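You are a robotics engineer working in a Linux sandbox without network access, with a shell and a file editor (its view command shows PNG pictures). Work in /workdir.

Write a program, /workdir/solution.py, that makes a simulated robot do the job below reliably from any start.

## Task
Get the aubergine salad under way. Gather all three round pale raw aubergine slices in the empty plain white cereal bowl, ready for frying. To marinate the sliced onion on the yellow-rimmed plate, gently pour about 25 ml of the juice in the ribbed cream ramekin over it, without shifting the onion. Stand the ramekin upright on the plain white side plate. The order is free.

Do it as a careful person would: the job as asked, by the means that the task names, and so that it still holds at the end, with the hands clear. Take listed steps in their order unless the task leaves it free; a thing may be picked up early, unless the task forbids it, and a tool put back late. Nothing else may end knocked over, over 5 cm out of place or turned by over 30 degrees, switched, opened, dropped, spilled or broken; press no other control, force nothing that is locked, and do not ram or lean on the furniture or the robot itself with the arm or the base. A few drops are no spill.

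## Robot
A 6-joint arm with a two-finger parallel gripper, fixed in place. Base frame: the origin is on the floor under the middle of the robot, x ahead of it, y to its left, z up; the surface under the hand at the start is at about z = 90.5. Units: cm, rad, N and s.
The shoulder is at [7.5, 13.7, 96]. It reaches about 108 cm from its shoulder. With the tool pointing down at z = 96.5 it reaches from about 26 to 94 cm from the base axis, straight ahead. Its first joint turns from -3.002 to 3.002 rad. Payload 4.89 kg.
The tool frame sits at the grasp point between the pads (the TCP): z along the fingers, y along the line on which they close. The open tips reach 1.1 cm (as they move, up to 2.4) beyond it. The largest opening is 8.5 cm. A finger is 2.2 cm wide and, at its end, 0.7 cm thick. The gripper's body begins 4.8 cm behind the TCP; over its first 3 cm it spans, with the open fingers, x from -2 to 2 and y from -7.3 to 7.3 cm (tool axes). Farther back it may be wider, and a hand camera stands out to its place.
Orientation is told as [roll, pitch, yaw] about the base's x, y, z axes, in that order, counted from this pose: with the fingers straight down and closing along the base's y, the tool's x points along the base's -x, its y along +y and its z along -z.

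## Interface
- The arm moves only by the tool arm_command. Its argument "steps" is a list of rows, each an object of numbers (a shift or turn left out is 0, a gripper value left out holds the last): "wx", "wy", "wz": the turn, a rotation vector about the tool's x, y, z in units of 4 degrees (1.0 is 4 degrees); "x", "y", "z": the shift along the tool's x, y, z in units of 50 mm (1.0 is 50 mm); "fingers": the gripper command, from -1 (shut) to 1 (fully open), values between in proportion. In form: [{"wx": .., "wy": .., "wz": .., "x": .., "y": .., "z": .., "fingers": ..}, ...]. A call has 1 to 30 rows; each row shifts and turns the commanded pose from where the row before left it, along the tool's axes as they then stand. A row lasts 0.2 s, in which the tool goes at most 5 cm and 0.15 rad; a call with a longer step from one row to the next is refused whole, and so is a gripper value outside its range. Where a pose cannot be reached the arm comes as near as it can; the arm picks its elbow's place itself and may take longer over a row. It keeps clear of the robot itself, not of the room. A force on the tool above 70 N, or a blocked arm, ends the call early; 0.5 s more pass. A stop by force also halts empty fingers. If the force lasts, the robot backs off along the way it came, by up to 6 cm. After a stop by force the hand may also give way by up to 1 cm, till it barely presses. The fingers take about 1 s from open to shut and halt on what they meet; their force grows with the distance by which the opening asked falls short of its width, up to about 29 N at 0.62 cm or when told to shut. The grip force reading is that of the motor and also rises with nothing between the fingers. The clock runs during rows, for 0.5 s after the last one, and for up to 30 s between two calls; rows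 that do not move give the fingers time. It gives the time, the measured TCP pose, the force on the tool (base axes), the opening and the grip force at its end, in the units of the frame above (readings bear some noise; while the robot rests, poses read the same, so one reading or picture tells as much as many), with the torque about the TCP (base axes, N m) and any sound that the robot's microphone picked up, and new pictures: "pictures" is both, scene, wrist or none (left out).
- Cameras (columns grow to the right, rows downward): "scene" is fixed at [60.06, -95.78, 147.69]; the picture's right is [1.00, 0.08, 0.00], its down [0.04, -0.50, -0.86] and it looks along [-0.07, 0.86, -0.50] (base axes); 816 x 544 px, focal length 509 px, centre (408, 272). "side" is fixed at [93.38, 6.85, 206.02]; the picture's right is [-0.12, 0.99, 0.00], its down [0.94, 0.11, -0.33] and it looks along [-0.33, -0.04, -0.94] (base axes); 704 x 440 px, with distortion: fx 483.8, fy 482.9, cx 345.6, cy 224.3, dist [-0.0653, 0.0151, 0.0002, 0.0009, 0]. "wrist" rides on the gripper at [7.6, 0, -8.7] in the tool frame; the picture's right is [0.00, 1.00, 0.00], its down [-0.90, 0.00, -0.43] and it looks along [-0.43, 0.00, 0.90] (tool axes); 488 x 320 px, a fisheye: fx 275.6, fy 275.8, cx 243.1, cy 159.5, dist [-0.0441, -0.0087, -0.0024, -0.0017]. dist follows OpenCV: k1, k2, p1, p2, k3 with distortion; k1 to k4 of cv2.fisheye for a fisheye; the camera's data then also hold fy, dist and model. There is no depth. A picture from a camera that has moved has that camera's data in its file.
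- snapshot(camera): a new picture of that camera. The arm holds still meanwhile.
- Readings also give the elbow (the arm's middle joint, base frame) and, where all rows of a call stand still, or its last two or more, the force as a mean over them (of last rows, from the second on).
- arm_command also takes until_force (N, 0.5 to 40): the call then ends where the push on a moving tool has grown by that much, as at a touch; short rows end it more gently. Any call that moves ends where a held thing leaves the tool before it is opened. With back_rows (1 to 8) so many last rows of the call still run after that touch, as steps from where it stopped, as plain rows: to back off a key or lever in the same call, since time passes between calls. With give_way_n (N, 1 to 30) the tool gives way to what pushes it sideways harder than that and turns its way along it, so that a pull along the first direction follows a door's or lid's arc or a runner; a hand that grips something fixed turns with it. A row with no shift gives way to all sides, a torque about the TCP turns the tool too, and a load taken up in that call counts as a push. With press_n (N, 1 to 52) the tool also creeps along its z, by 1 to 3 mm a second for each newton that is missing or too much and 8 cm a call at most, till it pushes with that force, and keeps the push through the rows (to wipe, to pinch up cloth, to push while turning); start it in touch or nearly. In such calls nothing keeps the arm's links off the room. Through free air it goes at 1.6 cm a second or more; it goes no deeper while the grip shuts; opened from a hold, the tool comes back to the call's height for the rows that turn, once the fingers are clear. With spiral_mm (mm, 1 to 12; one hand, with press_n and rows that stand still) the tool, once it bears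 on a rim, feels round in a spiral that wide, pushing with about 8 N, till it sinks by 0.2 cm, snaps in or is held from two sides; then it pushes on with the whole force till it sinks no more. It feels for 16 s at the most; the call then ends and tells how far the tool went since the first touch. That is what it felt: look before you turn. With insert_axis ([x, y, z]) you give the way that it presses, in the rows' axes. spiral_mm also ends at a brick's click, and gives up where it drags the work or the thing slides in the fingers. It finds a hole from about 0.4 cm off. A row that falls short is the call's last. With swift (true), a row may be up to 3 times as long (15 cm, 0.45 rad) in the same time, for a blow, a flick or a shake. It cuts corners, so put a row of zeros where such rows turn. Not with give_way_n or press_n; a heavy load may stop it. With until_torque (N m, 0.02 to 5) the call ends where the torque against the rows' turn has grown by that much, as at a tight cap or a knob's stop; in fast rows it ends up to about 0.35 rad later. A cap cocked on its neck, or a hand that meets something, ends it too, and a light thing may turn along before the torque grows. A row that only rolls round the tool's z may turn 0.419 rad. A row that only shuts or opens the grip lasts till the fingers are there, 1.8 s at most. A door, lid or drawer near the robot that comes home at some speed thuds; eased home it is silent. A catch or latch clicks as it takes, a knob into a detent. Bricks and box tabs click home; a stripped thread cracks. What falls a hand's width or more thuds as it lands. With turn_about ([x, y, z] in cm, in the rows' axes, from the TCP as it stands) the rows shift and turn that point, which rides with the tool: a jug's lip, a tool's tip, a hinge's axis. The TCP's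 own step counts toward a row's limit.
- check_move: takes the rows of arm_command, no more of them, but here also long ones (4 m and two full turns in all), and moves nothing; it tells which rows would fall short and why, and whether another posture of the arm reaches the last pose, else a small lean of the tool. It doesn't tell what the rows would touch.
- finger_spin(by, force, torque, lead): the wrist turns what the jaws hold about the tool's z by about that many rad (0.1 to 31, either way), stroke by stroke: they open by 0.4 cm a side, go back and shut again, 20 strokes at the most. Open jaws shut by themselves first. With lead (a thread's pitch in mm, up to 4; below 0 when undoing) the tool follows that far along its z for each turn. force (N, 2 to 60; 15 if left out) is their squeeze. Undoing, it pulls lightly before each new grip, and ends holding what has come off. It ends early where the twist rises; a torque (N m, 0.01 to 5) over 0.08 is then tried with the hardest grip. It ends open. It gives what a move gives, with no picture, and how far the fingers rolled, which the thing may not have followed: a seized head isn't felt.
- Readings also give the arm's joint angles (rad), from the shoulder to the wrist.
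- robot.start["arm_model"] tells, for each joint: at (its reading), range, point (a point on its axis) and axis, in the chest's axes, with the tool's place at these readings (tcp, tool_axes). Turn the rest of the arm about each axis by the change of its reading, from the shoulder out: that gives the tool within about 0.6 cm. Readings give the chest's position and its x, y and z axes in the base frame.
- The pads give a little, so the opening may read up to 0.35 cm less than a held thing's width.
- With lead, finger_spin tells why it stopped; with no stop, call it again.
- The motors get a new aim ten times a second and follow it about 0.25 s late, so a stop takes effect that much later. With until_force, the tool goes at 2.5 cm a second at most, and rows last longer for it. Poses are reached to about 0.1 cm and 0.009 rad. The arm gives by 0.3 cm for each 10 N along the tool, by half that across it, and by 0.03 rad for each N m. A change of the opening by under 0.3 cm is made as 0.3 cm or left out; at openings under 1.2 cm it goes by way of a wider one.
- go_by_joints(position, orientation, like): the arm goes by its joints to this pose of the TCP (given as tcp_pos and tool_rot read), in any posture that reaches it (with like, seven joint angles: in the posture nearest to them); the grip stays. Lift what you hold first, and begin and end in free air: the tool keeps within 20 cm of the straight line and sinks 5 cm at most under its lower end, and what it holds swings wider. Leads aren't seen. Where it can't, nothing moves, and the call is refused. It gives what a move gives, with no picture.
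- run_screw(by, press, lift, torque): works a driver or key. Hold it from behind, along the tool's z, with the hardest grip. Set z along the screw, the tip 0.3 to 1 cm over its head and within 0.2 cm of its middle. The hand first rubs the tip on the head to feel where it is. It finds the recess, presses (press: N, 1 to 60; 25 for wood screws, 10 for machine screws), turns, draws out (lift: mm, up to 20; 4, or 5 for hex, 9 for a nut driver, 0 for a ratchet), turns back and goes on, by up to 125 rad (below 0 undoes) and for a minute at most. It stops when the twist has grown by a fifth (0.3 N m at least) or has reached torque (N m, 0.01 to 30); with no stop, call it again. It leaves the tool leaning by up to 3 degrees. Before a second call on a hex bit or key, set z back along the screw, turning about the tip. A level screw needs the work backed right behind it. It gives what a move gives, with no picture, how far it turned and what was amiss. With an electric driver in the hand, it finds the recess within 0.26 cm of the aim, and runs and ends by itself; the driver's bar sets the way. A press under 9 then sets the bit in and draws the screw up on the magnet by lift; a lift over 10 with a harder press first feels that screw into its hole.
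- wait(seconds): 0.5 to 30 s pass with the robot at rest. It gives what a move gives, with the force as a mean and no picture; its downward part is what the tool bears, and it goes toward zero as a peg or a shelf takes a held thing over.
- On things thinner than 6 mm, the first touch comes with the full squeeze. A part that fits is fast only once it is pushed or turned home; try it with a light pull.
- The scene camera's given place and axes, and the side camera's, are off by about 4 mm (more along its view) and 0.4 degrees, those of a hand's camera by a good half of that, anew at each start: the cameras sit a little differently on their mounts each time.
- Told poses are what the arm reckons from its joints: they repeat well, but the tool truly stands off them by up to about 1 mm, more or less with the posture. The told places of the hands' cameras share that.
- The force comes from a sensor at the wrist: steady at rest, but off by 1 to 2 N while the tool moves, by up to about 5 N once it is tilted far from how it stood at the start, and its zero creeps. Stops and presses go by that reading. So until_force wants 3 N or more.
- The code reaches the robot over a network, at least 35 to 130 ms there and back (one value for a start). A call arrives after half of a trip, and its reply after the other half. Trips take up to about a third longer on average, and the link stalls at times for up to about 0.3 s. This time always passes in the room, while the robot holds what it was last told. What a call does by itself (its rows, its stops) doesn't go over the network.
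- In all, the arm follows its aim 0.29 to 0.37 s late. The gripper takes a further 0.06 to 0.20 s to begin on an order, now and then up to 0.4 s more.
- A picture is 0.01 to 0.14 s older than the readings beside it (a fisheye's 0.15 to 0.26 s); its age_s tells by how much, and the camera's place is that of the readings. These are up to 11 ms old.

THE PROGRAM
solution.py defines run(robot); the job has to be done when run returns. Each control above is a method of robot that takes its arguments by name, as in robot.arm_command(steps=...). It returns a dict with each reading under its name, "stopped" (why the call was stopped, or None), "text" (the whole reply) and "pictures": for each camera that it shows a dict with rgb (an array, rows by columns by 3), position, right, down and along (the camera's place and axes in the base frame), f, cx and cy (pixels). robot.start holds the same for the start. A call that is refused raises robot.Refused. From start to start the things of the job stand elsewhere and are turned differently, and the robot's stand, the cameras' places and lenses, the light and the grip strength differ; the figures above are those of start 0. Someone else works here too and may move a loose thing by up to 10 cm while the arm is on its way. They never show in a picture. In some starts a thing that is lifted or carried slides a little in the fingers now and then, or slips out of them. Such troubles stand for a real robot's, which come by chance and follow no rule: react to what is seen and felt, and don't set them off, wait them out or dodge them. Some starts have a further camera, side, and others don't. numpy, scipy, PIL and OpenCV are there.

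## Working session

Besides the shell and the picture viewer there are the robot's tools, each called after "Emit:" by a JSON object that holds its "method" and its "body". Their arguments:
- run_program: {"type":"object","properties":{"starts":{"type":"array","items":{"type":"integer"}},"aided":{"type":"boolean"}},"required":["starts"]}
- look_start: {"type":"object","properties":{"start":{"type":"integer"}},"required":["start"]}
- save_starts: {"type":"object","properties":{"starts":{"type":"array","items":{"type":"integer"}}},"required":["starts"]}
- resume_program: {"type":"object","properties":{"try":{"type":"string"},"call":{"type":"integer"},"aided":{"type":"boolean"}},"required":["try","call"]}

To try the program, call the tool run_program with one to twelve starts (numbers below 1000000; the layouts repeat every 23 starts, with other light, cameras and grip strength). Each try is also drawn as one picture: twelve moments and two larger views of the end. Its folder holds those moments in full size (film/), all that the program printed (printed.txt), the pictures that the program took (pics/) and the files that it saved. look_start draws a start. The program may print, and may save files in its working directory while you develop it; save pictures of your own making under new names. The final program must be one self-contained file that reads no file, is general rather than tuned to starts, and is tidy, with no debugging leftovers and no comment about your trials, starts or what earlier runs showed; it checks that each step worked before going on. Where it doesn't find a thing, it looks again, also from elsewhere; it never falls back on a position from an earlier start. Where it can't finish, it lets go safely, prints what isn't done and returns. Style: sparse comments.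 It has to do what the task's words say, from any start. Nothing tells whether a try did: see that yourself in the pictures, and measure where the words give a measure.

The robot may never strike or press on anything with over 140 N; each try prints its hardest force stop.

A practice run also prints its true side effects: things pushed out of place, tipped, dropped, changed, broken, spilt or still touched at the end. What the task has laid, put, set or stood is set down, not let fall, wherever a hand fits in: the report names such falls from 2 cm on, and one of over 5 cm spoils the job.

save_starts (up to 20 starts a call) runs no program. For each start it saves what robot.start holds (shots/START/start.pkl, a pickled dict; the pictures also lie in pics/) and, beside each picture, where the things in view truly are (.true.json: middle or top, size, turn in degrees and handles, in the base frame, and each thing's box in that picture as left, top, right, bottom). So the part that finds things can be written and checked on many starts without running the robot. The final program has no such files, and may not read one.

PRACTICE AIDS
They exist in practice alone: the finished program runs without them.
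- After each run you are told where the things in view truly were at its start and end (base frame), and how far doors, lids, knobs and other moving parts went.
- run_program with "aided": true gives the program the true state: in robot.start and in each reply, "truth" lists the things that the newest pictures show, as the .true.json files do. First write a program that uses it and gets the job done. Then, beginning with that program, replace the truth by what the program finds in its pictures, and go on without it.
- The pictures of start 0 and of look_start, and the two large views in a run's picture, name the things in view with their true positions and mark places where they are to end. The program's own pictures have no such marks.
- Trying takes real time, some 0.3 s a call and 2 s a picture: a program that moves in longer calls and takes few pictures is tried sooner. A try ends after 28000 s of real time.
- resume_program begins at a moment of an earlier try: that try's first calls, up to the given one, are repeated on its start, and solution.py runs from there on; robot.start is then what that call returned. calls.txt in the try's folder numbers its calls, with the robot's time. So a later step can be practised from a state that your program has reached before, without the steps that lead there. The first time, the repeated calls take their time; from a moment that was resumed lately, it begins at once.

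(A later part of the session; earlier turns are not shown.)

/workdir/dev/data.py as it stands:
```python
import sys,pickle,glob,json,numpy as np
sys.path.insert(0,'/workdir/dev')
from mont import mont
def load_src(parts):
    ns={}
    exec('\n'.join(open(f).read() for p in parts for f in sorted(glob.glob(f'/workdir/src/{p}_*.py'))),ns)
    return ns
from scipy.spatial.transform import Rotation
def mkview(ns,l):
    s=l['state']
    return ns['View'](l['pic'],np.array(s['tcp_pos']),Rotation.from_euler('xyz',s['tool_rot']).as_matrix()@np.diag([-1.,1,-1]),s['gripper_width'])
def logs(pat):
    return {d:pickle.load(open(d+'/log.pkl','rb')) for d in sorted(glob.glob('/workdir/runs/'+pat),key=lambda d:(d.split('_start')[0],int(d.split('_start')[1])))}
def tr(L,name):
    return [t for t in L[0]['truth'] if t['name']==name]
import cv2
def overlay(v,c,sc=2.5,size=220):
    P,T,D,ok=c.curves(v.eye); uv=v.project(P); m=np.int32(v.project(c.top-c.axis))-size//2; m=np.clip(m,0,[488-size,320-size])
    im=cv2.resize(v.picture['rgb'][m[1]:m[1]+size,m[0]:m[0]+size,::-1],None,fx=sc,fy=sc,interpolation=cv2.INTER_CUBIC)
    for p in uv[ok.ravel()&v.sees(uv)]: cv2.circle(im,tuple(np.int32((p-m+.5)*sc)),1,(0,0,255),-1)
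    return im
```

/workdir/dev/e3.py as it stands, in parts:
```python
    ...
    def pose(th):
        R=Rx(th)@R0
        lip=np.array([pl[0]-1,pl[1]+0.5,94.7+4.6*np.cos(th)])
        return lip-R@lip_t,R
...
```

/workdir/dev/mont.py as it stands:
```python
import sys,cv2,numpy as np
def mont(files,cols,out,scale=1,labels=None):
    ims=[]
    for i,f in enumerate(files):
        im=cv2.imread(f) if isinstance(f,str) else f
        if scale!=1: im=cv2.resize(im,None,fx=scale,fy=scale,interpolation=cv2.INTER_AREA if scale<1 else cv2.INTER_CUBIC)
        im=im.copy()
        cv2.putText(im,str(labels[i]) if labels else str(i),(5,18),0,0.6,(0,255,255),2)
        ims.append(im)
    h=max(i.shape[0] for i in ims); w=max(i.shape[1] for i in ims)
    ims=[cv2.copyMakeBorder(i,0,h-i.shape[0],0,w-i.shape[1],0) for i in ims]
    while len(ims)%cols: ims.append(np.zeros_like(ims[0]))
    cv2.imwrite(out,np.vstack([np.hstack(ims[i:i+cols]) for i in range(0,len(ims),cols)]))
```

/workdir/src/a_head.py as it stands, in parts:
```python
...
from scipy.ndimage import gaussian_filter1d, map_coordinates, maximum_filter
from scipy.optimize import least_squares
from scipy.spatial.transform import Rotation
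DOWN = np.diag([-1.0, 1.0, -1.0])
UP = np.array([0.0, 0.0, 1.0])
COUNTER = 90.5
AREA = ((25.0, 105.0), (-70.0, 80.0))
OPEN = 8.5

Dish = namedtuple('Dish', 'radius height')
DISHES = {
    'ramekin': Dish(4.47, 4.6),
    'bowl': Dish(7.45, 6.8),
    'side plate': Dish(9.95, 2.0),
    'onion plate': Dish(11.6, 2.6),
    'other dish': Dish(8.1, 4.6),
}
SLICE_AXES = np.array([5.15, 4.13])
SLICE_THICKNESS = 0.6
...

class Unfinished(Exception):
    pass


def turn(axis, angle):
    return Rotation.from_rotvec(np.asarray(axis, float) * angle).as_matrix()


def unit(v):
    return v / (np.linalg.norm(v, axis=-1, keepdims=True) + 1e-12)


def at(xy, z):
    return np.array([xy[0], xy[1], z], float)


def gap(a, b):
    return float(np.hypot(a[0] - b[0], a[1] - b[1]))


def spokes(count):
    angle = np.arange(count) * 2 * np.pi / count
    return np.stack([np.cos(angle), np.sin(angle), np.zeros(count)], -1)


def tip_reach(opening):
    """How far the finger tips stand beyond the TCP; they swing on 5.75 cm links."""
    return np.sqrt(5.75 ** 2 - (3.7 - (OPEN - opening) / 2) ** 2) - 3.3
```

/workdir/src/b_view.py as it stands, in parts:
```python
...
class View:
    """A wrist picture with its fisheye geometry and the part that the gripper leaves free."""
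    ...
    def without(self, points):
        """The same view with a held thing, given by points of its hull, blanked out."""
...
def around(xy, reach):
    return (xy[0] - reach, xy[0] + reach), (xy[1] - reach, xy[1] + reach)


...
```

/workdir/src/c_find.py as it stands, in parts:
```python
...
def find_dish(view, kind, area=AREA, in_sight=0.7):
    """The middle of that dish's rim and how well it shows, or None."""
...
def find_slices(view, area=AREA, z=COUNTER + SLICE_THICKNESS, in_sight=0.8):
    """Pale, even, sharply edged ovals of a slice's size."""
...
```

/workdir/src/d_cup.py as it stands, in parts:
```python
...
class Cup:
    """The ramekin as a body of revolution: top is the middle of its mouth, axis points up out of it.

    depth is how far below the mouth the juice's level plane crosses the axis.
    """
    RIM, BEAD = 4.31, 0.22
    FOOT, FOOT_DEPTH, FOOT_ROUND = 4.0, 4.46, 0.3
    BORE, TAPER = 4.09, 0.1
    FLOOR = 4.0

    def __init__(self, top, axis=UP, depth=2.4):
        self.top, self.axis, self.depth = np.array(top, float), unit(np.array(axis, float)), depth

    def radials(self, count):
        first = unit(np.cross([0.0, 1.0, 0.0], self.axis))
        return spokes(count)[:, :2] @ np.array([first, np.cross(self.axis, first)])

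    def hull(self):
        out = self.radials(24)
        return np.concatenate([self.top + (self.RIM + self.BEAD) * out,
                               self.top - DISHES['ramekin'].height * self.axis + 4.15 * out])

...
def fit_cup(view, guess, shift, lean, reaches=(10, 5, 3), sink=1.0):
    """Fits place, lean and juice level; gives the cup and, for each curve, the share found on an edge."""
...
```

View /workdir/dev/a.png

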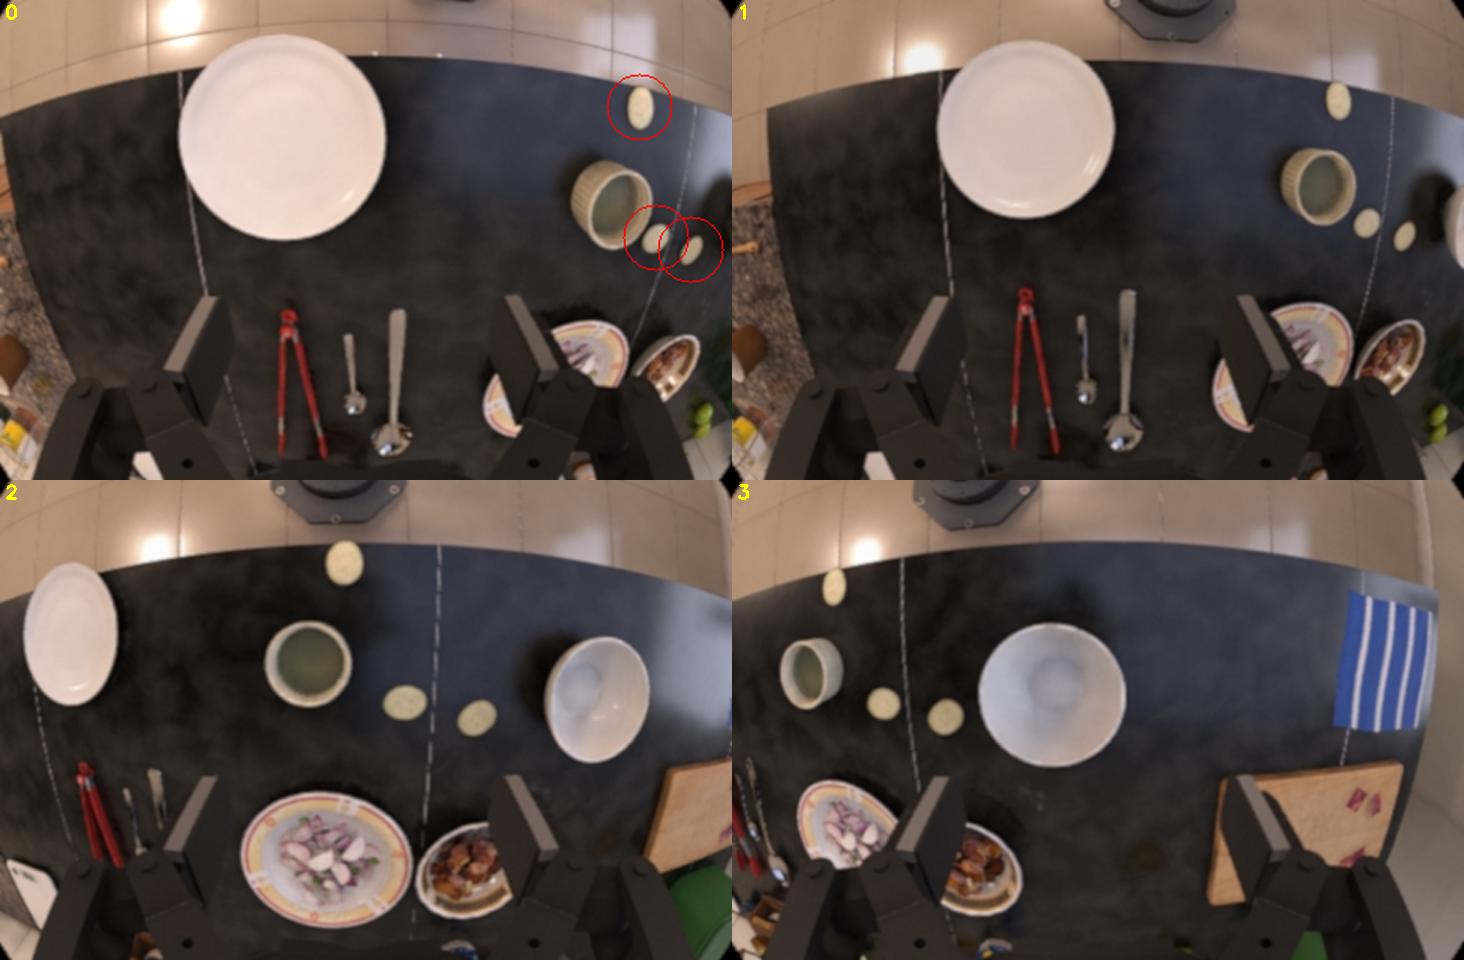

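```bash
cd /workdir/dev; cat > t11.py <<'E'
from data import *
np.set_printoptions(linewidth=200,precision=3,suppress=True)
ns=load_src('abcd'); globals().update({k:v for k,v in ns.items() if k[0]!='_'})
L=list(logs('005_*').values())[0]
ims=[]
for i,l in enumerate(L):
    if l['cam']!='wrist' or l['tag'] in('level0','above','off','level1','plate'): continue
    v=mkview(ns,l)
    g=Cup(v.tcp+v.rot@np.array([0,-4.1,0.7]),v.rot@np.array([0,-0.05,-1.]),2.6)
    c,h=fit_cup(v,g,0.5,0.1,sink=0.5)
    a=v.rot.T@c.axis
    t=[t for t in l['truth'] if t['name']=='ramekin'][0]
    pl=find_dish(v.without(c.hull()),'onion plate',around((82.8,2.8),13),0.2)
    print(i,l['tag'],v.rot.T@(c.top-v.tcp),np.degrees(a[:2]),round(c.depth,3),h,pl)
    if i in (3,4,5,6,13,21): ims.append(overlay(v,c,1.5,320))
mont(ims,3,'a.png')
print(t)
L=list(logs('004_*').values())[0]
for i,l in enumerate(L):
    v=mkview(ns,l); s=l['state']
    z=91.1 if l['tag'] in('above','low') else v.tcp[2]-1.7
    print(i,l['tag'],s['tcp_pos'],s['gripper_width'],s['finger_force'],find_slices(v,around(v.tcp,3),z,0.5),find_dish(v,'bowl',around((52.8,42.7),13),0.3))
E
python3 t11.py
```

```text
2 down [-0.039 -4.167  0.389] [-0.403  1.273] 2.422 [0.9   0.952 1.    0.95 ] None
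3 grip [ 0.014 -4.085  0.551] [-0.629  0.013] 2.425 [0.974 1.    1.    0.9  ] None
4 lift [ 0.007 -4.097  0.654] [-0.719 -1.915] 2.442 [0.711 1.    1.    0.864] None
5 over [-0.056 -4.123  0.91 ] [-1.066 -2.082] 2.289 [0.816 1.    1.    0.867] (array([82.905,  2.692]), np.float64(0.3774813545665942))
6 tilt24 [-0.047 -4.023  0.843] [-0.901 -1.115] 1.922 [0.368 0.789 1.    0.4  ] (array([82.794,  2.789]), np.float64(0.2913084931479812))
7 held24 [-0.02  -4.023  0.837] [-0.78  -1.308] 2.153 [0.395 0.895 1.    0.292] (array([82.8  ,  2.768]), np.float64(0.293151358036816))
8 after24 [-0.057 -4.135  0.907] [-0.96  -2.285] 2.306 [0.816 1.    1.    0.837] (array([82.856,  2.709]), np.float64(0.3933894673450722))
9 tilt28 [ 0.026 -4.036  0.73 ] [-0.238 -1.335] 2.497 [0.351 0.842 0.96  0.412] (array([82.826,  2.754]), np.float64(0.2711960825512913))
10 held28 [ 0.033 -4.04   0.725] [-0.115 -1.426] 2.3 [0.368 0.895 0.962 0.6  ] (array([82.801,  2.775]), np.float64(0.26983503880162946))
11 after28 [-0.051 -4.13   0.927] [-0.887 -2.287] 2.32 [0.816 1.    1.    0.886] (array([82.832,  2.731]), np.float64(0.39430288073711284))
12 tilt32 [ 0.071 -3.966  0.571] [-0.25 -1.29] 2.6 [0.541 0.833 0.88  0.   ] (array([82.801,  2.773]), np.float64(0.24634756759778242))
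13 held32 [ 0.06  -4.017  0.696] [-0.122 -1.551] 2.6 [0.526 0.722 0.76  0.   ] (array([82.803,  2.787]), np.float64(0.2472034666717209))
14 after32 [-0.053 -4.123  0.905] [-1.031 -1.993] 2.453 [0.789 1.    1.    0.955] (array([82.851,  2.729]), np.float64(0.38979208095700174))
15 tilt36 [ 0.105 -3.951  0.449] [-0.112 -0.854] 2.6 [0.405 1.    0.84  0.   ] (array([82.776,  2.789]), np.float64(0.2228207127747856))
17 held36 [ 0.101 -3.959  0.452] [-0.191 -0.781] 2.6 [0.351 1.    0.88  0.   ] (array([82.78 ,  2.792]), np.float64(0.22257834204476082))
18 after36 [-0.058 -4.126  0.901] [-1.073 -1.846] 2.672 [0.842 1.    1.    0.932] (array([82.85 ,  2.714]), np.float64(0.38820652722336396))
19 tilt40 [ 0.071 -4.02   0.563] [-0.035 -1.656] 2.6 [0.605 0.941 0.84  0.   ] (array([82.788,  2.789]), np.float64(0.20480793941794637))
21 held40 [ 0.064 -3.991  0.547] [-0.277 -1.261] 2.6 [0.556 0.765 0.8   0.   ] (array([82.786,  2.787]), np.float64(0.20456028133400972))
22 after40 [-0.089 -4.138  0.918] [-1.125 -1.83 ] 2.806 [0.658 1.    1.    0.956] (array([82.865,  2.685]), np.float64(0.38123747997082824))
23 tilt44 [ 0.145 -4.087  0.538] [ 0.721 -2.369] 2.6 [0.421 0.688 0.88  0.   ] (array([82.675,  2.813]), np.float64(0.16429154944020188))
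24 held44 [ 0.136 -4.073  0.517] [ 0.56  -2.061] 2.6 [0.359 0.647 0.808 0.   ] (array([82.796,  2.798]), np.float64(0.17632229700549681))
25 after44 [-0.053 -4.103  0.884] [-1.09  -1.842] 3.04 [0.649 1.    1.    0.86 ] (array([82.842,  2.716]), np.float64(0.3811121213137625))
26 overplate [-0.035 -4.067  0.707] [-0.851 -1.435] 3.19 [0.553 1.    1.    0.909] None
27 set [-0.092 -4.137  0.882] [-1.356 -1.039] 3.006 [0.789 1.    1.    1.   ] None
{'name': 'ramekin', 'centre': [54.2, -39.7, 93.6], 'size': [9.0, 8.8, 4.6], 'yaw': 179.0, 'tilt': 3, 'foot_top_z': [91.1, 96.2]}
0 above [46.21, 21.05, 104.04] 5.64 0.1 [Slice(xy=array([46.236, 20.95 ]), yaw=np.float64(0.8853896584108346), axes=array([4.983, 4.016]))] None
1 low [46.24, 21.04, 93.31] 5.64 0.0 [Slice(xy=array([46.263, 20.928]), yaw=np.float64(0.8741926169210913), axes=array([4.937, 3.993]))] None
2 lift [46.21, 21.03, 103.97] 4.08 1.0 [Slice(xy=array([46.203, 20.976]), yaw=np.float64(0.9211350010144038), axes=array([4.916, 3.599]))] None
3 over [52.78, 42.69, 103.97] 4.08 0.9 [] (array([52.908, 42.664]), np.float64(0.6178667675583454))
4 touch [52.79, 42.76, 93.54] 4.08 1.0 [] None
5 out [52.78, 42.65, 106.02] 4.96 0.0 [] (array([52.901, 42.694]), np.float64(0.6373957429533234))
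6 above [64.87, 11.57, 103.79] 5.68 0.0 [Slice(xy=array([64.942, 11.436]), yaw=np.float64(0.5687653816855253), axes=array([5.031, 4.011]))] None
7 low [64.91, 11.82, 93.3] 5.64 0.0 [Slice(xy=array([64.907, 11.613]), yaw=np.float64(0.5739472484486448), axes=array([4.975, 3.959]))] None
8 lift [64.75, 11.67, 104.05] 3.92 3.3 [] None
9 over [52.88, 42.69, 104.06] 3.92 2.6 [] (array([52.894, 42.656]), np.float64(0.6090116823548681))
10 touch [52.91, 42.74, 93.96] 3.96 8.4 [Slice(xy=array([53.006, 42.75 ]), yaw=np.float64(0.5569518075300908), axes=array([5.07 , 3.617]))] None
11 out [52.76, 42.71, 106.0] 4.88 0.1 [] (array([52.839, 42.636]), np.float64(0.6615892063628915))
12 above [46.61, 6.72, 104.01] 5.6 0.0 [Slice(xy=array([46.792,  6.493]), yaw=np.float64(1.177784921299043), axes=array([4.954, 4.027]))] None
13 low [46.7, 6.65, 93.33] 5.6 0.0 [Slice(xy=array([46.756,  6.612]), yaw=np.float64(1.1753854440608276), axes=array([4.932, 4.   ]))] None
14 lift [46.6, 6.76, 103.96] 3.6 12.5 [] None
15 over [52.7, 42.68, 103.89] 3.6 12.8 [] (array([52.932, 42.682]), np.float64(0.5770456710552804))
16 touch [52.81, 42.69, 94.69] 3.6 12.4 [] None
17 out [52.75, 42.65, 106.03] 4.92 0.1 [] (array([52.884, 42.698]), np.float64(0.6652433158454447))
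```

View /workdir/dev/a.png

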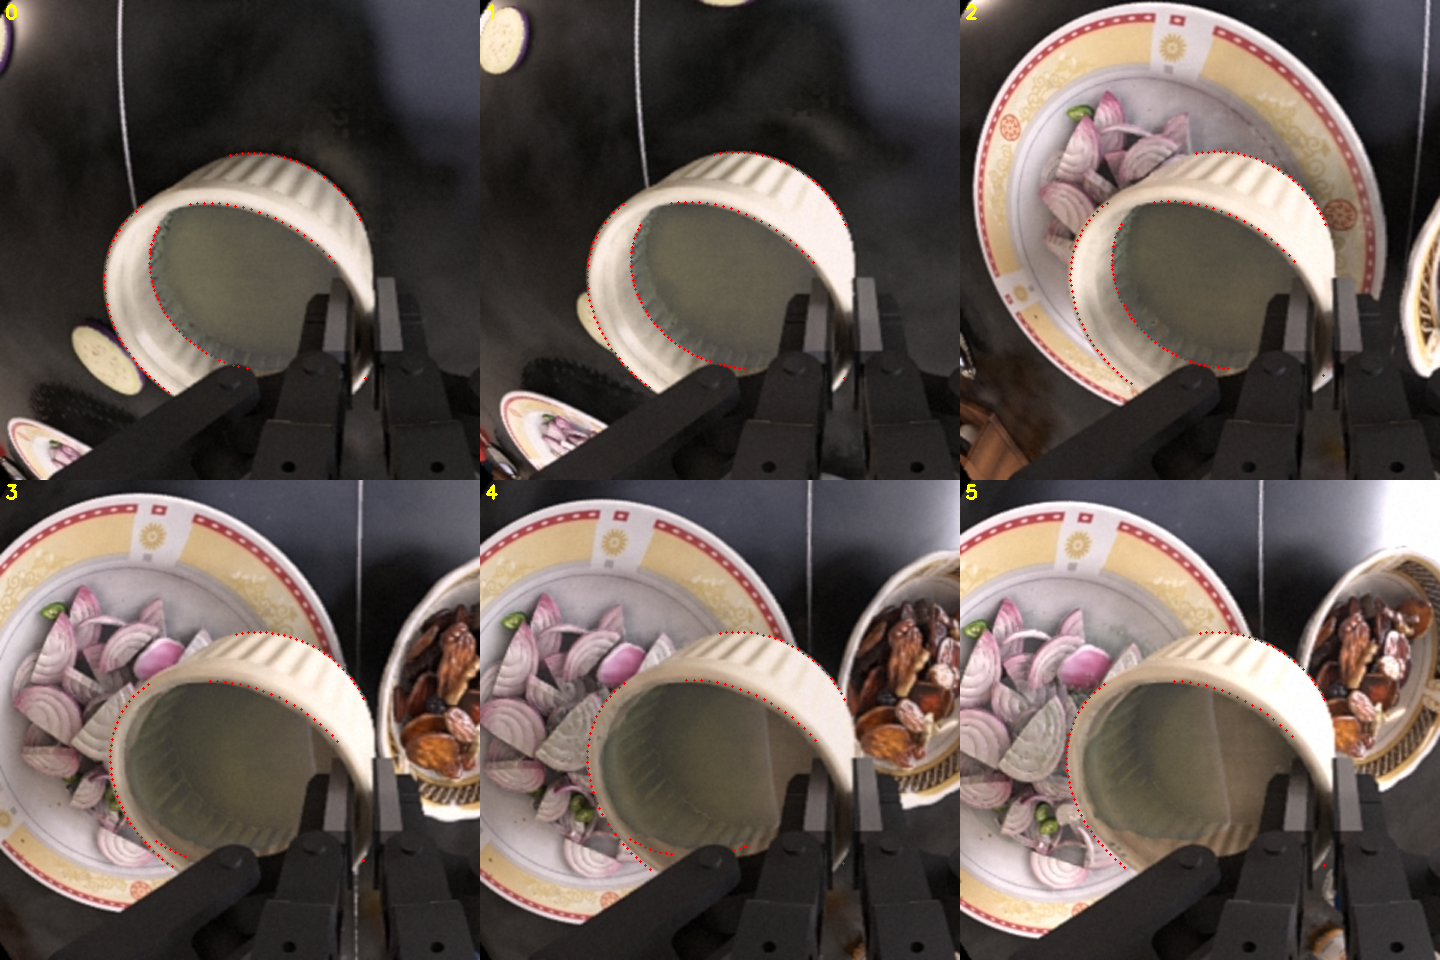

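```bash
cd /workdir; python3 - <<'E'
s=open('src/a_head.py').read()
s=s.replace("from scipy.optimize import least_squares","from scipy.optimize import brentq, least_squares")
s=s.replace('''class Unfinished(Exception):
    pass
''','''class Unfinished(Exception):
    """A step cannot be done."""


class Retry(Exception):
    """A grasp missed or the held thing is gone; the step starts over."""
''')
s=s.replace("OPEN = 8.5\n","OPEN = 8.5\nPORTION = 25.0\n")
s=s.replace("SLICE_AXES = np","SLICE_COUNT = 3\nSLICE_AXES = np")
open('src/a_head.py','w').write(s)
s=open('src/d_cup.py').read()
s=s.replace("    FLOOR = 4.0\n","    FLOOR = 3.8\n    WALL = 4.15\n")
s=s.replace('''    def radials(self, count):''','''    def moved(self, rot, shift):
        return Cup(rot @ self.top + shift, rot @ self.axis, self.depth)

    def lean(self):
        return np.arccos(np.clip(self.axis[2], -1, 1))

    def radials(self, count):''')
s=s.replace("self.axis + 4.15 * out","self.axis + self.WALL * out")
s+='''

def juice_ml(depth, lean):
    down = (np.arange(200) + 0.5) * Cup.FLOOR / 200
    radius = Cup.BORE - Cup.TAPER * down
    dry = np.clip((depth - down) / max(np.tan(lean), 0.01) / radius, -1, 1)
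    return np.mean(radius ** 2 * (np.arccos(dry) - dry * np.sqrt(1 - dry ** 2))) * Cup.FLOOR


def brim_tilt(ml):
    """The tilt at which so much juice just stays in; it stands about 1 mm over the lip."""
    return brentq(lambda tilt: juice_ml(Cup.WALL * np.tan(tilt) - 0.1 / np.cos(tilt), tilt) - max(ml, 1.0), 0.0, 1.5)
'''
open('src/d_cup.py','w').write(s)
E
cat > src/e_arm.py <<'E'


# ---------------------------------------------------------------- moving

class Arm:
    def __init__(self, robot):
        self.robot = robot
        self.least_opening = None
        self.note(robot.start)

    def note(self, reply):
        """Keeps the readings; while something is held, fingers that close in mean that it is gone."""
        self.tcp = np.array(reply['tcp_pos'], float)
        self.rot = Rotation.from_euler('xyz', reply['tool_rot']).as_matrix() @ DOWN
        self.opening, self.squeeze = reply['gripper_width'], reply['finger_force']
        if self.least_opening is not None and (self.opening < self.least_opening or self.squeeze < 0.5):
            self.least_opening = None
            raise Retry('it slipped out of the fingers')
        return reply.get('stopped')

    def rows(self, poses):
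        tcp, rot, rows = self.tcp, self.rot, []
        for next_tcp, next_rot in poses:
            shift = rot.T @ (next_tcp - tcp) / 5
            twist = Rotation.from_matrix(rot.T @ next_rot).as_rotvec() / np.radians(4)
            rows.append(dict(zip(('x', 'y', 'z', 'wx', 'wy', 'wz'), map(float, [*shift, *twist]))))
            tcp, rot = next_tcp, next_rot
        return rows

    def follow(self, poses, opening=None, **options):
        for first in range(0, len(poses), 30):
            rows = self.rows(poses[first:first + 30])
            if opening is not None:
                rows[0]['fingers'] = 2 * opening / OPEN - 1
            stopped = self.note(self.robot.arm_command(steps=rows, **options))
            if stopped:
                return stopped
        return None

    def line(self, tcp, rot, step, eased):
        twist = Rotation.from_matrix(self.rot.T @ rot).as_rotvec()
        length = max(np.linalg.norm(tcp - self.tcp) / step, np.linalg.norm(twist) / min(0.14, 0.05 * step), 1)
        share = np.linspace(0, 1, int(np.ceil(length * (1.5 if eased else 1))) + 1)[1:]
        if eased:
            share = share ** 2 * (3 - 2 * share)
        return [(self.tcp + s * (tcp - self.tcp), self.rot @ turn(twist, s)) for s in share]

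    def move(self, tcp, rot=None, step=4.8, opening=None):
        """A smooth straight move through free air, at most step cm a row."""
        rot = self.rot if rot is None else rot
        for _ in range(2):
            stopped = self.follow(self.line(tcp, rot, step, True), opening)
            if np.linalg.norm(self.tcp - tcp) < 1.0:
                return
        raise Unfinished(stopped or f'{np.round(tcp)} is out of reach')

    def lower(self, tcp, rot=None, step=0.5, force=5):
        """Goes slowly towards tcp and tells whether it met something."""
        poses = self.line(tcp, self.rot if rot is None else rot, step, False)
        return bool(self.follow(poses, until_force=force))

    def grip(self, opening):
        self.least_opening = None
        self.note(self.robot.arm_command(steps=[{'fingers': 2 * opening / OPEN - 1}, {'x': 0.0}, {'x': 0.0}]))

    def wait(self, seconds):
        self.note(self.robot.wait(seconds=seconds))

    def look(self):
        self.wait(0.5)
        picture = self.robot.snapshot(camera='wrist')['pictures']['wrist']
        return View(picture, self.tcp, self.rot, self.opening)


def hand_points(tcp, rot, opening):
    y, tip = opening / 2, tip_reach(opening)
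    tiers = ((1.1, y + 0.75, tip), (1.1, y + 1.4, tip - 2.4), (2.0, y + 3.2, tip - 4.3), (2.0, 7.3, -4.8))
    return tcp + np.array([(x, share * span, z) for half, span, z in tiers for x in (-half, 0, half)
                           for share in np.linspace(-1, 1, 9)]) @ rot.T


def room(points, things):
    """The least gap between the points and things that are given as (middle, radius, height)."""
    return min((np.maximum(np.linalg.norm(points[:, :2] - xy, axis=1) - radius, points[:, 2] - COUNTER - height).min()
                for xy, radius, height in things), default=np.inf)
E
cat > src/f_job.py <<'E'


# ---------------------------------------------------------------- the job

LOOKOUTS = [(54, -25, 127), (54, 8, 127), (54, 40, 127)]
MORE_LOOKOUTS = [(45, 52, 118), (42, 22, 116), (42, -5, 116), (45, -40, 118), (68, -18, 118), (72, 6, 118),
                 (66, 32, 118)]
OVER_DISHES = COUNTER + DISHES['bowl'].height + 1.3
PINCH = 2.4


class Cook:
    def __init__(self, robot):
        self.arm = Arm(robot)
        self.dishes, self.slices = {}, []
        self.gathered = 0
        self.held, self.home = None, None
        self.cup = None
        self.full_ml, self.poured_ml = None, 0.0

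    def held_cup(self):
        return self.cup.moved(self.arm.rot, self.arm.tcp)

    def look(self):
        """A view without the held thing in it."""
        view = self.arm.look()
        if self.held == 'ramekin':
            self.track_cup(view)
            return view.without(self.held_cup().hull())
        if self.held == 'slice':
            return view.without(view.tcp + view.rot[:, 2] * (tip_reach(self.arm.opening) - 0.5) + 2.8 * spokes(16))
        return view

    def travel(self, tcp, rot, opening=None):
        """Up, across above the tallest dish, and down."""
        arm = self.arm
        hang, step = {None: (4.0, 4.8), 'slice': (2.4, 3.0), 'ramekin': (5.3, 2.0)}[self.held]
        if gap(tcp, arm.tcp) > 2.5:
            height = OVER_DISHES + hang
            if arm.tcp[2] < height - 0.5:
                arm.move(at(arm.tcp, height), step=step / 2)
            if tcp[2] < height - 0.5:
                arm.move(at(tcp, height), rot, step, opening)
        arm.move(tcp, rot, step / 2 if gap(tcp, arm.tcp) < 2.5 else step, opening)

    def survey(self, enough, near=None, whole=False):
        """Looks over the counter, first round about near, until enough() holds; whole takes all main lookouts."""
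        main = sorted(LOOKOUTS, key=lambda spot: spot[1], reverse=bool(self.arm.tcp[1] > LOOKOUTS[1][1]))
        first = [] if near is None else [at(near * min(1 - 3 / np.hypot(*near), 80 / np.hypot(*near)), 115)]
        quality, self.slices, nearness = {}, [], []
        for count, spot in enumerate(first + main + MORE_LOOKOUTS, 1):
            if self.held == 'ramekin':
                self.travel(np.array(spot, float), self.cup_pose(UP, 0.0)[1])
            else:
                self.travel(np.array(spot, float), turn([0, 1, 0], 0.15) @ DOWN, None if self.held else OPEN)
            view = self.look()
            for kind in DISHES:
                found = find_dish(view, kind)
                if found and found[1] > quality.get(kind, 0):
                    self.dishes[kind], quality[kind] = found
            for seen in find_slices(view):
                nearness.append((gap(seen.xy, view.eye), seen))
            self.slices = []
            for _, seen in sorted(nearness, key=lambda pair: pair[0]):
                if all(gap(seen.xy, other.xy) > 3.5 for other in self.slices) and self.on_counter(seen):
                    self.slices.append(seen)
            if enough() and not (whole and count < len(first + main)):
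                return True
        return False

    def on_counter(self, seen):
        return all(gap(seen.xy, xy) > DISHES[kind].radius - 1 for kind, xy in self.dishes.items())

    def spot(self, view, kind):
        """Takes that dish's place from a close view; tells how far it is from where it was believed to be."""
        before = self.dishes[kind]
        found = find_dish(view, kind, around(before, 13), in_sight=0.25)
        if not found:
            return np.inf
        self.dishes[kind] = found[0]
        return gap(found[0], before)

    def place_of(self, kind, lost=False):
        near = self.dishes.pop(kind) if lost else None
        if kind not in self.dishes and not self.survey(lambda: kind in self.dishes, near):
            raise Unfinished(f'the {kind} is nowhere to be seen')
        return self.dishes[kind]

    def hover(self, kind, pose, opening=None):
        """Goes to pose(middle of that dish) and follows the dish until a look from there agrees."""
        off = 0.0
        for _ in range(6):
            self.travel(*pose(self.place_of(kind, lost=off == np.inf)), opening)
            view = self.look()
            off = self.spot(view, kind)
            if off < 1.2:
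                return view
        raise Unfinished(f'the {kind} cannot be made out from close by')

    def roomy_yaw(self, place, opening, liked, aim):
        """The turn of the hand, near the liked one, that leaves the fingers room beside the things round aim."""
        things = [(xy, *DISHES[kind]) for kind, xy in self.dishes.items()]
        things += [(other.xy, SLICE_AXES[0] / 2, SLICE_THICKNESS) for other in self.slices]
        things = [thing for thing in things if gap(thing[0], aim) > 3]
        yaws = np.r_[np.clip(liked, -1.55, 1.55), np.linspace(-1.55, 1.55, 37)]
        gaps = np.array([room(hand_points(place(yaw), turn(UP, yaw) @ DOWN, opening), things) for yaw in yaws])
        best = np.argmax(np.minimum(gaps, 1.4) - 0.6 * abs(np.sin(yaws - liked)) - 0.01 * abs(yaws))
        if gaps[best] < 0.2:
            raise Retry('there is no room for the fingers')
        return yaws[best]

    def back_off(self):
        """Rises with empty fingers, opened no wider than is needed to leave what lies between them."""
        arm = self.arm
        self.held = self.cup = arm.least_opening = None
        if arm.tcp[2] < OVER_DISHES + 3:
            arm.grip(min(max(arm.opening + 0.5, PINCH), OPEN))
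            arm.move(at(arm.tcp, OVER_DISHES + 5), step=2.0)

    # ------------------------------------------------------------ slices

    def slice_grip(self, target):
        yaw = self.roomy_yaw(lambda _: at(target.xy, COUNTER + 2.2), 6.0, target.yaw, target.xy)
        width = np.hypot(*(SLICE_AXES * [np.sin(yaw - target.yaw), np.cos(yaw - target.yaw)]))
        return turn(UP, yaw) @ DOWN, width

    def refind(self, view, target, reach):
        found = find_slices(view, around(target.xy, reach), in_sight=0.6)
        if not found:
            raise Retry('the slice is not where it was')
        return min(found, key=lambda seen: gap(seen.xy, target.xy))

    def take_slice(self, target):
        arm = self.arm
        for _ in range(4):
            rot, width = self.slice_grip(target)
            self.travel(at(target.xy, OVER_DISHES + 5), rot, width + 1.5)
            view, before = self.look(), target
            target = self.refind(view, target, 12)
            if gap(target.xy, before.xy) < 1.5:
                break
        self.slices = [other for other in self.slices if gap(other.xy, target.xy) > 3]
        for kind in [kind for kind, xy in self.dishes.items() if gap(xy, target.xy) < 28]:
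            self.spot(view, kind)
        rot, width = self.slice_grip(target)
        arm.move(at(target.xy, OVER_DISHES + 2.5), rot, 3.0, width + 1.5)
        if arm.lower(at(target.xy, COUNTER + tip_reach(width + 1.5) + 1.4), rot):
            raise Retry('something is in the way of the fingers')
        target = self.refind(self.look(), target, 3)
        if gap(target.xy, arm.tcp) > 1.0:
            raise Retry('the slice is not between the fingers')
        arm.move(at(target.xy, arm.tcp[2]), rot, 0.5)
        if arm.lower(at(target.xy, COUNTER + tip_reach(width) + 0.1), rot, 0.15, 4):
            raise Retry('the fingers met something')
        asked = width - 0.42
        arm.grip(asked)
        if arm.squeeze < 1.5:
            asked -= 0.3
            arm.grip(asked)
        if arm.squeeze < 1.5:
            raise Retry('the fingers closed on nothing')
        self.held, self.home, arm.least_opening = 'slice', arm.tcp, asked - 0.2
        arm.move(arm.tcp + 2 * UP, step=0.6)

    def lay_slice(self):
        arm = self.arm
        rot = arm.rot
        floor = COUNTER + 0.7 + tip_reach(arm.opening)
        for _ in range(4):
            self.hover('bowl', lambda xy: (at(xy, OVER_DISHES + 2.6), rot))
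            arm.move(at(self.dishes['bowl'], arm.tcp[2]), rot, 1.0)
            blocked = arm.lower(at(self.dishes['bowl'], floor + 0.6 * self.gathered + 0.9), rot, force=4)
            if not blocked:
                arm.lower(at(self.dishes['bowl'], floor - 0.3), rot, 0.08, 3)
            if arm.tcp[2] < floor + 3:
                break
            arm.move(at(arm.tcp, OVER_DISHES + 2.6), step=1.0)
        else:
            raise Unfinished('the way into the bowl is blocked')
        arm.move(arm.tcp + 0.15 * UP)
        arm.grip(arm.opening + 0.9)
        self.held = None
        arm.move(at(arm.tcp, OVER_DISHES + 5), step=2.0)
        self.look()

    def gather_slices(self):
        for _ in range(4 * SLICE_COUNT):
            if self.gathered >= SLICE_COUNT:
                return
            if not self.slices and not self.survey(lambda: self.slices):
                break
            target = self.slices.pop(int(np.argmin([gap(seen.xy, self.arm.tcp) for seen in self.slices])))
            try:
                self.take_slice(target)
                self.lay_slice()
                self.gathered += 1
            except Retry as why:
                print(f'Slice: {why}; looking again.')
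                self.back_off()
                self.survey(lambda: len(self.slices) + self.gathered >= SLICE_COUNT, target.xy)
        raise Unfinished(f'only {self.gathered} of them were laid in')

    # ------------------------------------------------------------ ramekin

    def cup_pose(self, top, tilt):
        """The tool's pose that has the held ramekin's mouth at top and tips it away from the fingers."""
        axis = DOWN @ self.cup.axis
        rot = turn([1, 0, 0], tilt) @ turn(unit(np.cross(axis, UP)), np.arccos(np.clip(axis[2], -1, 1))) @ DOWN
        return top - rot @ self.cup.top, rot

    def track_cup(self, view):
        """Follows the ramekin where it has slid in the fingers; small differences are the picture's own."""
        known = self.held_cup()
        cup, hits = fit_cup(view, known, 0.6, 0.15, reaches=(14, 8, 5, 3), sink=0.5)
        print('  track', view.rot.T @ (cup.top - view.tcp), np.degrees(view.rot.T @ cup.axis)[:2], round(cup.depth, 3), hits)  # DEV
        slid = np.linalg.norm(cup.top - known.top) > 0.45 or np.linalg.norm(cup.axis - known.axis) > 0.03
        if slid and min(hits[1:3]) > 0.6:
            self.cup = Cup(cup.top, cup.axis, known.depth).moved(view.rot.T, -view.rot.T @ view.tcp)

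    def standing_cup(self, view, guess):
        cup, hits = fit_cup(view, guess, 0.5, 0.03)
        print('  standing', cup.top, np.degrees(cup.axis)[:2], round(cup.depth, 3), hits)  # DEV
        if min(hits[:2]) < 0.45:
            raise Retry('the ramekin is not where it was')
        return cup

    def take_ramekin(self):
        """Pinches the ramekin's wall, with the finger tips above the juice."""
        arm = self.arm
        rim = COUNTER + DISHES['ramekin'].height

        def pinch(xy, z):
            def place(yaw, height=rim + 0.6):
                return at(xy, height) + turn(UP, yaw)[:, 1] * Cup.WALL

            yaw = self.roomy_yaw(place, PINCH, 0.0, xy)
            return place(yaw, z), turn(UP, yaw) @ DOWN

        view = self.hover('ramekin', lambda xy: pinch(xy, OVER_DISHES + 4), PINCH)
        cup = self.standing_cup(view, Cup(at(self.dishes['ramekin'], rim)))
        above, rot = pinch(cup.top, rim + tip_reach(PINCH) + 0.8)
        arm.move(at(above, OVER_DISHES + 2.5), rot, 2.0)
        if arm.lower(above, rot):
            raise Retry('something is in the way of the fingers')
        cup = self.standing_cup(self.look(), cup)
        wall = cup.top + rot[:, 1] * Cup.WALL
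        if gap(wall, arm.tcp) > 1.2:
            raise Retry('the ramekin is not under the fingers')
        arm.move(at(wall, arm.tcp[2]), rot, 0.5)
        if arm.lower(at(wall, rim - np.clip(cup.depth - 0.4, 1.3, 1.9) + tip_reach(0.6)), rot, 0.3, 4):
            raise Retry('the fingers met something')
        arm.grip(0.0)
        if not 0.25 < arm.opening < 1.0:
            raise Retry('the fingers did not close on the wall')
        self.cup = Cup(cup.top, UP, cup.depth).moved(arm.rot.T, -arm.rot.T @ arm.tcp)
        self.cup.top[1] = -Cup.WALL
        self.held, self.home, arm.least_opening = 'ramekin', self.held_cup().top, 0.2
        del self.dishes['ramekin']
        arm.move(arm.tcp + 1.5 * UP, step=0.4)
        self.look()

    def measure_juice(self):
        """The juice in the held ramekin, read against the dark counter where it was picked up."""
        for height in (1.8, 3.0, 5.0):
            self.travel(*self.cup_pose(self.home + height * UP, 0.0))
            self.arm.wait(1.0)
            view = self.arm.look()
            self.track_cup(view)
            fits = [fit_cup(view, Cup(self.held_cup().top, self.held_cup().axis, self.cup.depth + more), 0.5, 0.1)
                    for more in (0.0, 0.5)]
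            cup, hits = max(fits, key=lambda fit: fit[1].sum())
            print('  measure', view.rot.T @ (cup.top - view.tcp), np.degrees(view.rot.T @ cup.axis)[:2], round(cup.depth, 3), hits, juice_ml(cup.depth, cup.lean()))  # DEV
            if hits.min() > 0.5:
                self.cup = cup.moved(view.rot.T, -view.rot.T @ view.tcp)
                return juice_ml(cup.depth, cup.lean())
        raise Unfinished("the juice's level cannot be read")

    def pour_pose(self, plate, tilt):
        """The lip stays over the onion and comes down as far as the ramekin's foot allows."""
        lip = at(plate, COUNTER + 4.2 + DISHES['ramekin'].height * np.cos(tilt)) + [-1.0, 0.5, 0.0]
        return self.cup_pose(lip + Cup.RIM * turn([1, 0, 0], tilt)[:, 1], tilt)

    def tip(self, plate, tilt, degrees_a_row):
        now = np.arctan2(-self.held_cup().axis[1], self.held_cup().axis[2])
        rows = int(np.ceil(abs(np.degrees(tilt - now)) / degrees_a_row + 1e-6))
        self.arm.move(*self.pour_pose(plate, now), step=0.5)
        stopped = self.arm.follow([self.pour_pose(plate, t) for t in np.linspace(now, tilt, rows + 1)[1:]])
        if stopped:
            raise Unfinished(stopped)

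    def pour(self, begin, end):
        """Tips briskly to just short of begin, where the juice starts to run, then slowly on to end."""
        self.hover('onion plate', lambda xy: self.pour_pose(xy, 0.0))
        plate = self.dishes['onion plate']
        for tilt, pace in ((begin - 0.07, 2.0), ((begin + end) / 2, 0.4), (end, 0.4)):
            self.tip(plate, tilt, pace)
            self.spot(self.look(), 'onion plate')
            if gap(self.dishes['onion plate'], plate) > 2:
                self.tip(plate, 0.0, 2.0)
                return False
        self.arm.wait(3.0)
        self.tip(plate, 0.0, 2.0)
        return True

    def pour_portion(self):
        """Pours a little short, reads the level, and tops up with the tilt corrected by what came out."""
        left, error = self.measure_juice(), 0.0
        if self.full_ml is None:
            self.full_ml = left
        for aim in (PORTION - 4, PORTION - 0.5, PORTION, PORTION, PORTION, PORTION):
            self.poured_ml = self.full_ml - left
            if self.poured_ml > PORTION - 2:
                break
            tilt = brim_tilt(self.full_ml - aim) + error
            whole = self.pour(min(brim_tilt(left) + error, tilt), tilt)
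            left = self.measure_juice()
            print('  poured', aim, np.degrees(tilt), self.full_ml - left, 'error', np.degrees(tilt - brim_tilt(left)))  # DEV
            if whole:
                error = np.clip(tilt - brim_tilt(left), error - 0.08, error + 0.08)
        self.poured_ml = self.full_ml - left
        if abs(self.poured_ml - PORTION) > 0.25 * PORTION:
            raise Unfinished(f'{self.poured_ml:.0f} ml were poured')

    def with_ramekin(self, step):
        for _ in range(6):
            try:
                if self.held != 'ramekin':
                    self.take_ramekin()
                return step()
            except Retry as why:
                print(f'Ramekin: {why}; looking again.')
                if self.held == 'ramekin':
                    self.dishes['ramekin'] = self.held_cup().top[:2]
                self.back_off()
        raise Unfinished('the ramekin cannot be kept hold of')

    def set_down(self, xy, floor):
        """Lowers the ramekin, level, till it stands, and lets go; gives where it stands."""
        arm = self.arm
        top = at(xy, floor + DISHES['ramekin'].height)
        self.travel(*self.cup_pose(top + 2.5 * UP, 0.0))
        if not arm.lower(*self.cup_pose(top + 0.7 * UP, 0.0), 0.3, 4):
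            if not arm.lower(*self.cup_pose(top - 1.2 * UP, 0.0), 0.08, 3.5):
                raise Unfinished('nothing bears the ramekin there')
        cup = self.held_cup()
        if cup.top[2] > top[2] + 0.9:
            arm.move(arm.tcp + 2 * UP, step=0.5)
            return None
        arm.grip(PINCH)
        self.held = self.cup = None
        self.dishes['ramekin'] = cup.top[:2]
        arm.move(at(arm.tcp, OVER_DISHES + 4), step=1.0)
        return cup

    def stand_on_plate(self):
        for _ in range(4):
            self.hover('side plate', lambda xy: self.cup_pose(at(xy, COUNTER + 9.5), 0.0))
            placed = self.set_down(self.dishes['side plate'], COUNTER + 0.6)
            if placed:
                break
        else:
            raise Unfinished('the way down to the plate is blocked')
        view = self.look()
        cup, hits = fit_cup(view, placed, 0.6, 0.15)
        off = self.spot(view.without(cup.hull()), 'side plate')
        print('  placed', cup.top, np.degrees(cup.lean()), hits, off, self.dishes['side plate'])  # DEV
        if hits[1] < 0.5 or cup.lean() > 0.15 or gap(cup.top, self.dishes['side plate']) > 3:
            raise Retry('it does not stand well on the plate')

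    def let_go(self):
        """Puts back whatever is held and rises."""
        arm = self.arm
        if self.held == 'ramekin':
            arm.move(*self.cup_pose(at(self.held_cup().top, max(self.held_cup().top[2], COUNTER + 9.5)), 0.0), 1.0)
            self.set_down(self.home, COUNTER)
        elif self.held == 'slice':
            self.travel(self.home + 2 * UP, arm.rot)
            arm.lower(self.home, step=0.2)
            arm.grip(arm.opening + 0.9)
        self.back_off()


def run(robot):
    cook = Cook(robot)
    needed = {'ramekin', 'bowl', 'side plate', 'onion plate'}
    cook.survey(lambda: needed <= set(cook.dishes) and len(cook.slices) >= SLICE_COUNT, whole=True)
    steps = [('the slices are not all in the bowl', cook.gather_slices),
             ('the onion has not had its juice', lambda: cook.with_ramekin(cook.pour_portion)),
             ('the ramekin is not on the side plate', lambda: cook.with_ramekin(cook.stand_on_plate))]
    for lack, step in steps:
        try:
            step()
        except (Unfinished, robot.Refused) as why:
            print(f'Not done: {lack} ({why}).')
            cook.let_go()
    cook.arm.move(at(cook.arm.tcp, 118), opening=OPEN)
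    print(f'{cook.gathered} slices laid in the bowl, {cook.poured_ml:.0f} ml of juice poured.')
E
cat > dev/hook.py <<'E'


# ---- development logging
import pickle as _pickle, traceback as _tb, sys as _sys
np.set_printoptions(linewidth=200, precision=2, suppress=True)
_LOG = []


class _Spy:
    def __init__(s, robot):
        s.r, s.start, s.Refused, s.last, s.n = robot, robot.start, robot.Refused, robot.start, 0

    def __getattr__(s, name):
        def call(**k):
            r = getattr(s.r, name)(**k)
            s.n += 1
            who = '>'.join(f.name for f in _tb.extract_stack()[:-1] if f.name in vars(Cook))
            if name == 'snapshot':
                _LOG.append(dict(tag=who.split('>')[-2] if '>' in who else who, who=who, cam=k['camera'], pic=r['pictures'][k['camera']],
                                 state={a: b for a, b in s.last.items() if a != 'pictures'}, truth=r.get('truth'), call=s.n))
                print(f'#{s.n} pic {len(_LOG) - 1} {who}')
            elif name == 'check_move':
                print(f'#{s.n} check', r)
            else:
                s.last = r
                odd = 'reach' in r['text'] or r['stopped']
                if name != 'wait' or odd:
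                    print(f"#{s.n} t{r['time_s']} {who} n{len(k.get('steps', []))} p{r['tcp_pos']} r{r['tool_rot']} F{r['force']} w{r['gripper_width']} g{r['finger_force']}",
                          ('STOP ' + str(r['stopped'])[:150]) if r['stopped'] else '', r['text'][:200] if 'reach' in r['text'] else '')
                if 'sound' in r['text'] or 'heard' in r['text']:
                    print('   TEXT', r['text'].replace('\n', ' | ')[:600])
            return r
        return call


_run = run


def run(robot):
    try:
        _run(_Spy(robot))
    finally:
        _pickle.dump(_LOG, open('log.pkl', 'wb'))
E
cat > build.sh <<'E'
#!/bin/sh
cd /workdir
if [ "$1" = dev ]; then cat src/*.py dev/hook.py > solution.py; else cat src/*.py | grep -v '# DEV$' > solution.py; fi
python3 -c "import ast;ast.parse(open('solution.py').read())" && wc -l solution.py
E
chmod +x build.sh; ./build.sh dev; python3 -m pyflakes solution.py 2>&1 | head; cd dev; python3 - <<'E'
from data import *
ns=load_src('abcd'); globals().update({k:v for k,v in ns.items() if k[0]!='_'})
v0=juice_ml(2.43,0)
for d,t in zip([2.45,2.585,2.80,2.94,3.17],(31.6,35.5,39.5,43.3,47.6)): print(t,round(v0-juice_ml(d,0),1),np.degrees(brim_tilt(juice_ml(d,0))))
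print(v0)
E
```

```text
897 solution.py
python3.13: No module named pyflakes
31.6 0.9 33.53539803311742
35.5 7.2 35.681686740150795
39.5 17.0 39.614721572291344
43.3 23.4 42.608517996952024
47.6 33.7 48.589950827435345
61.458759194159946
```

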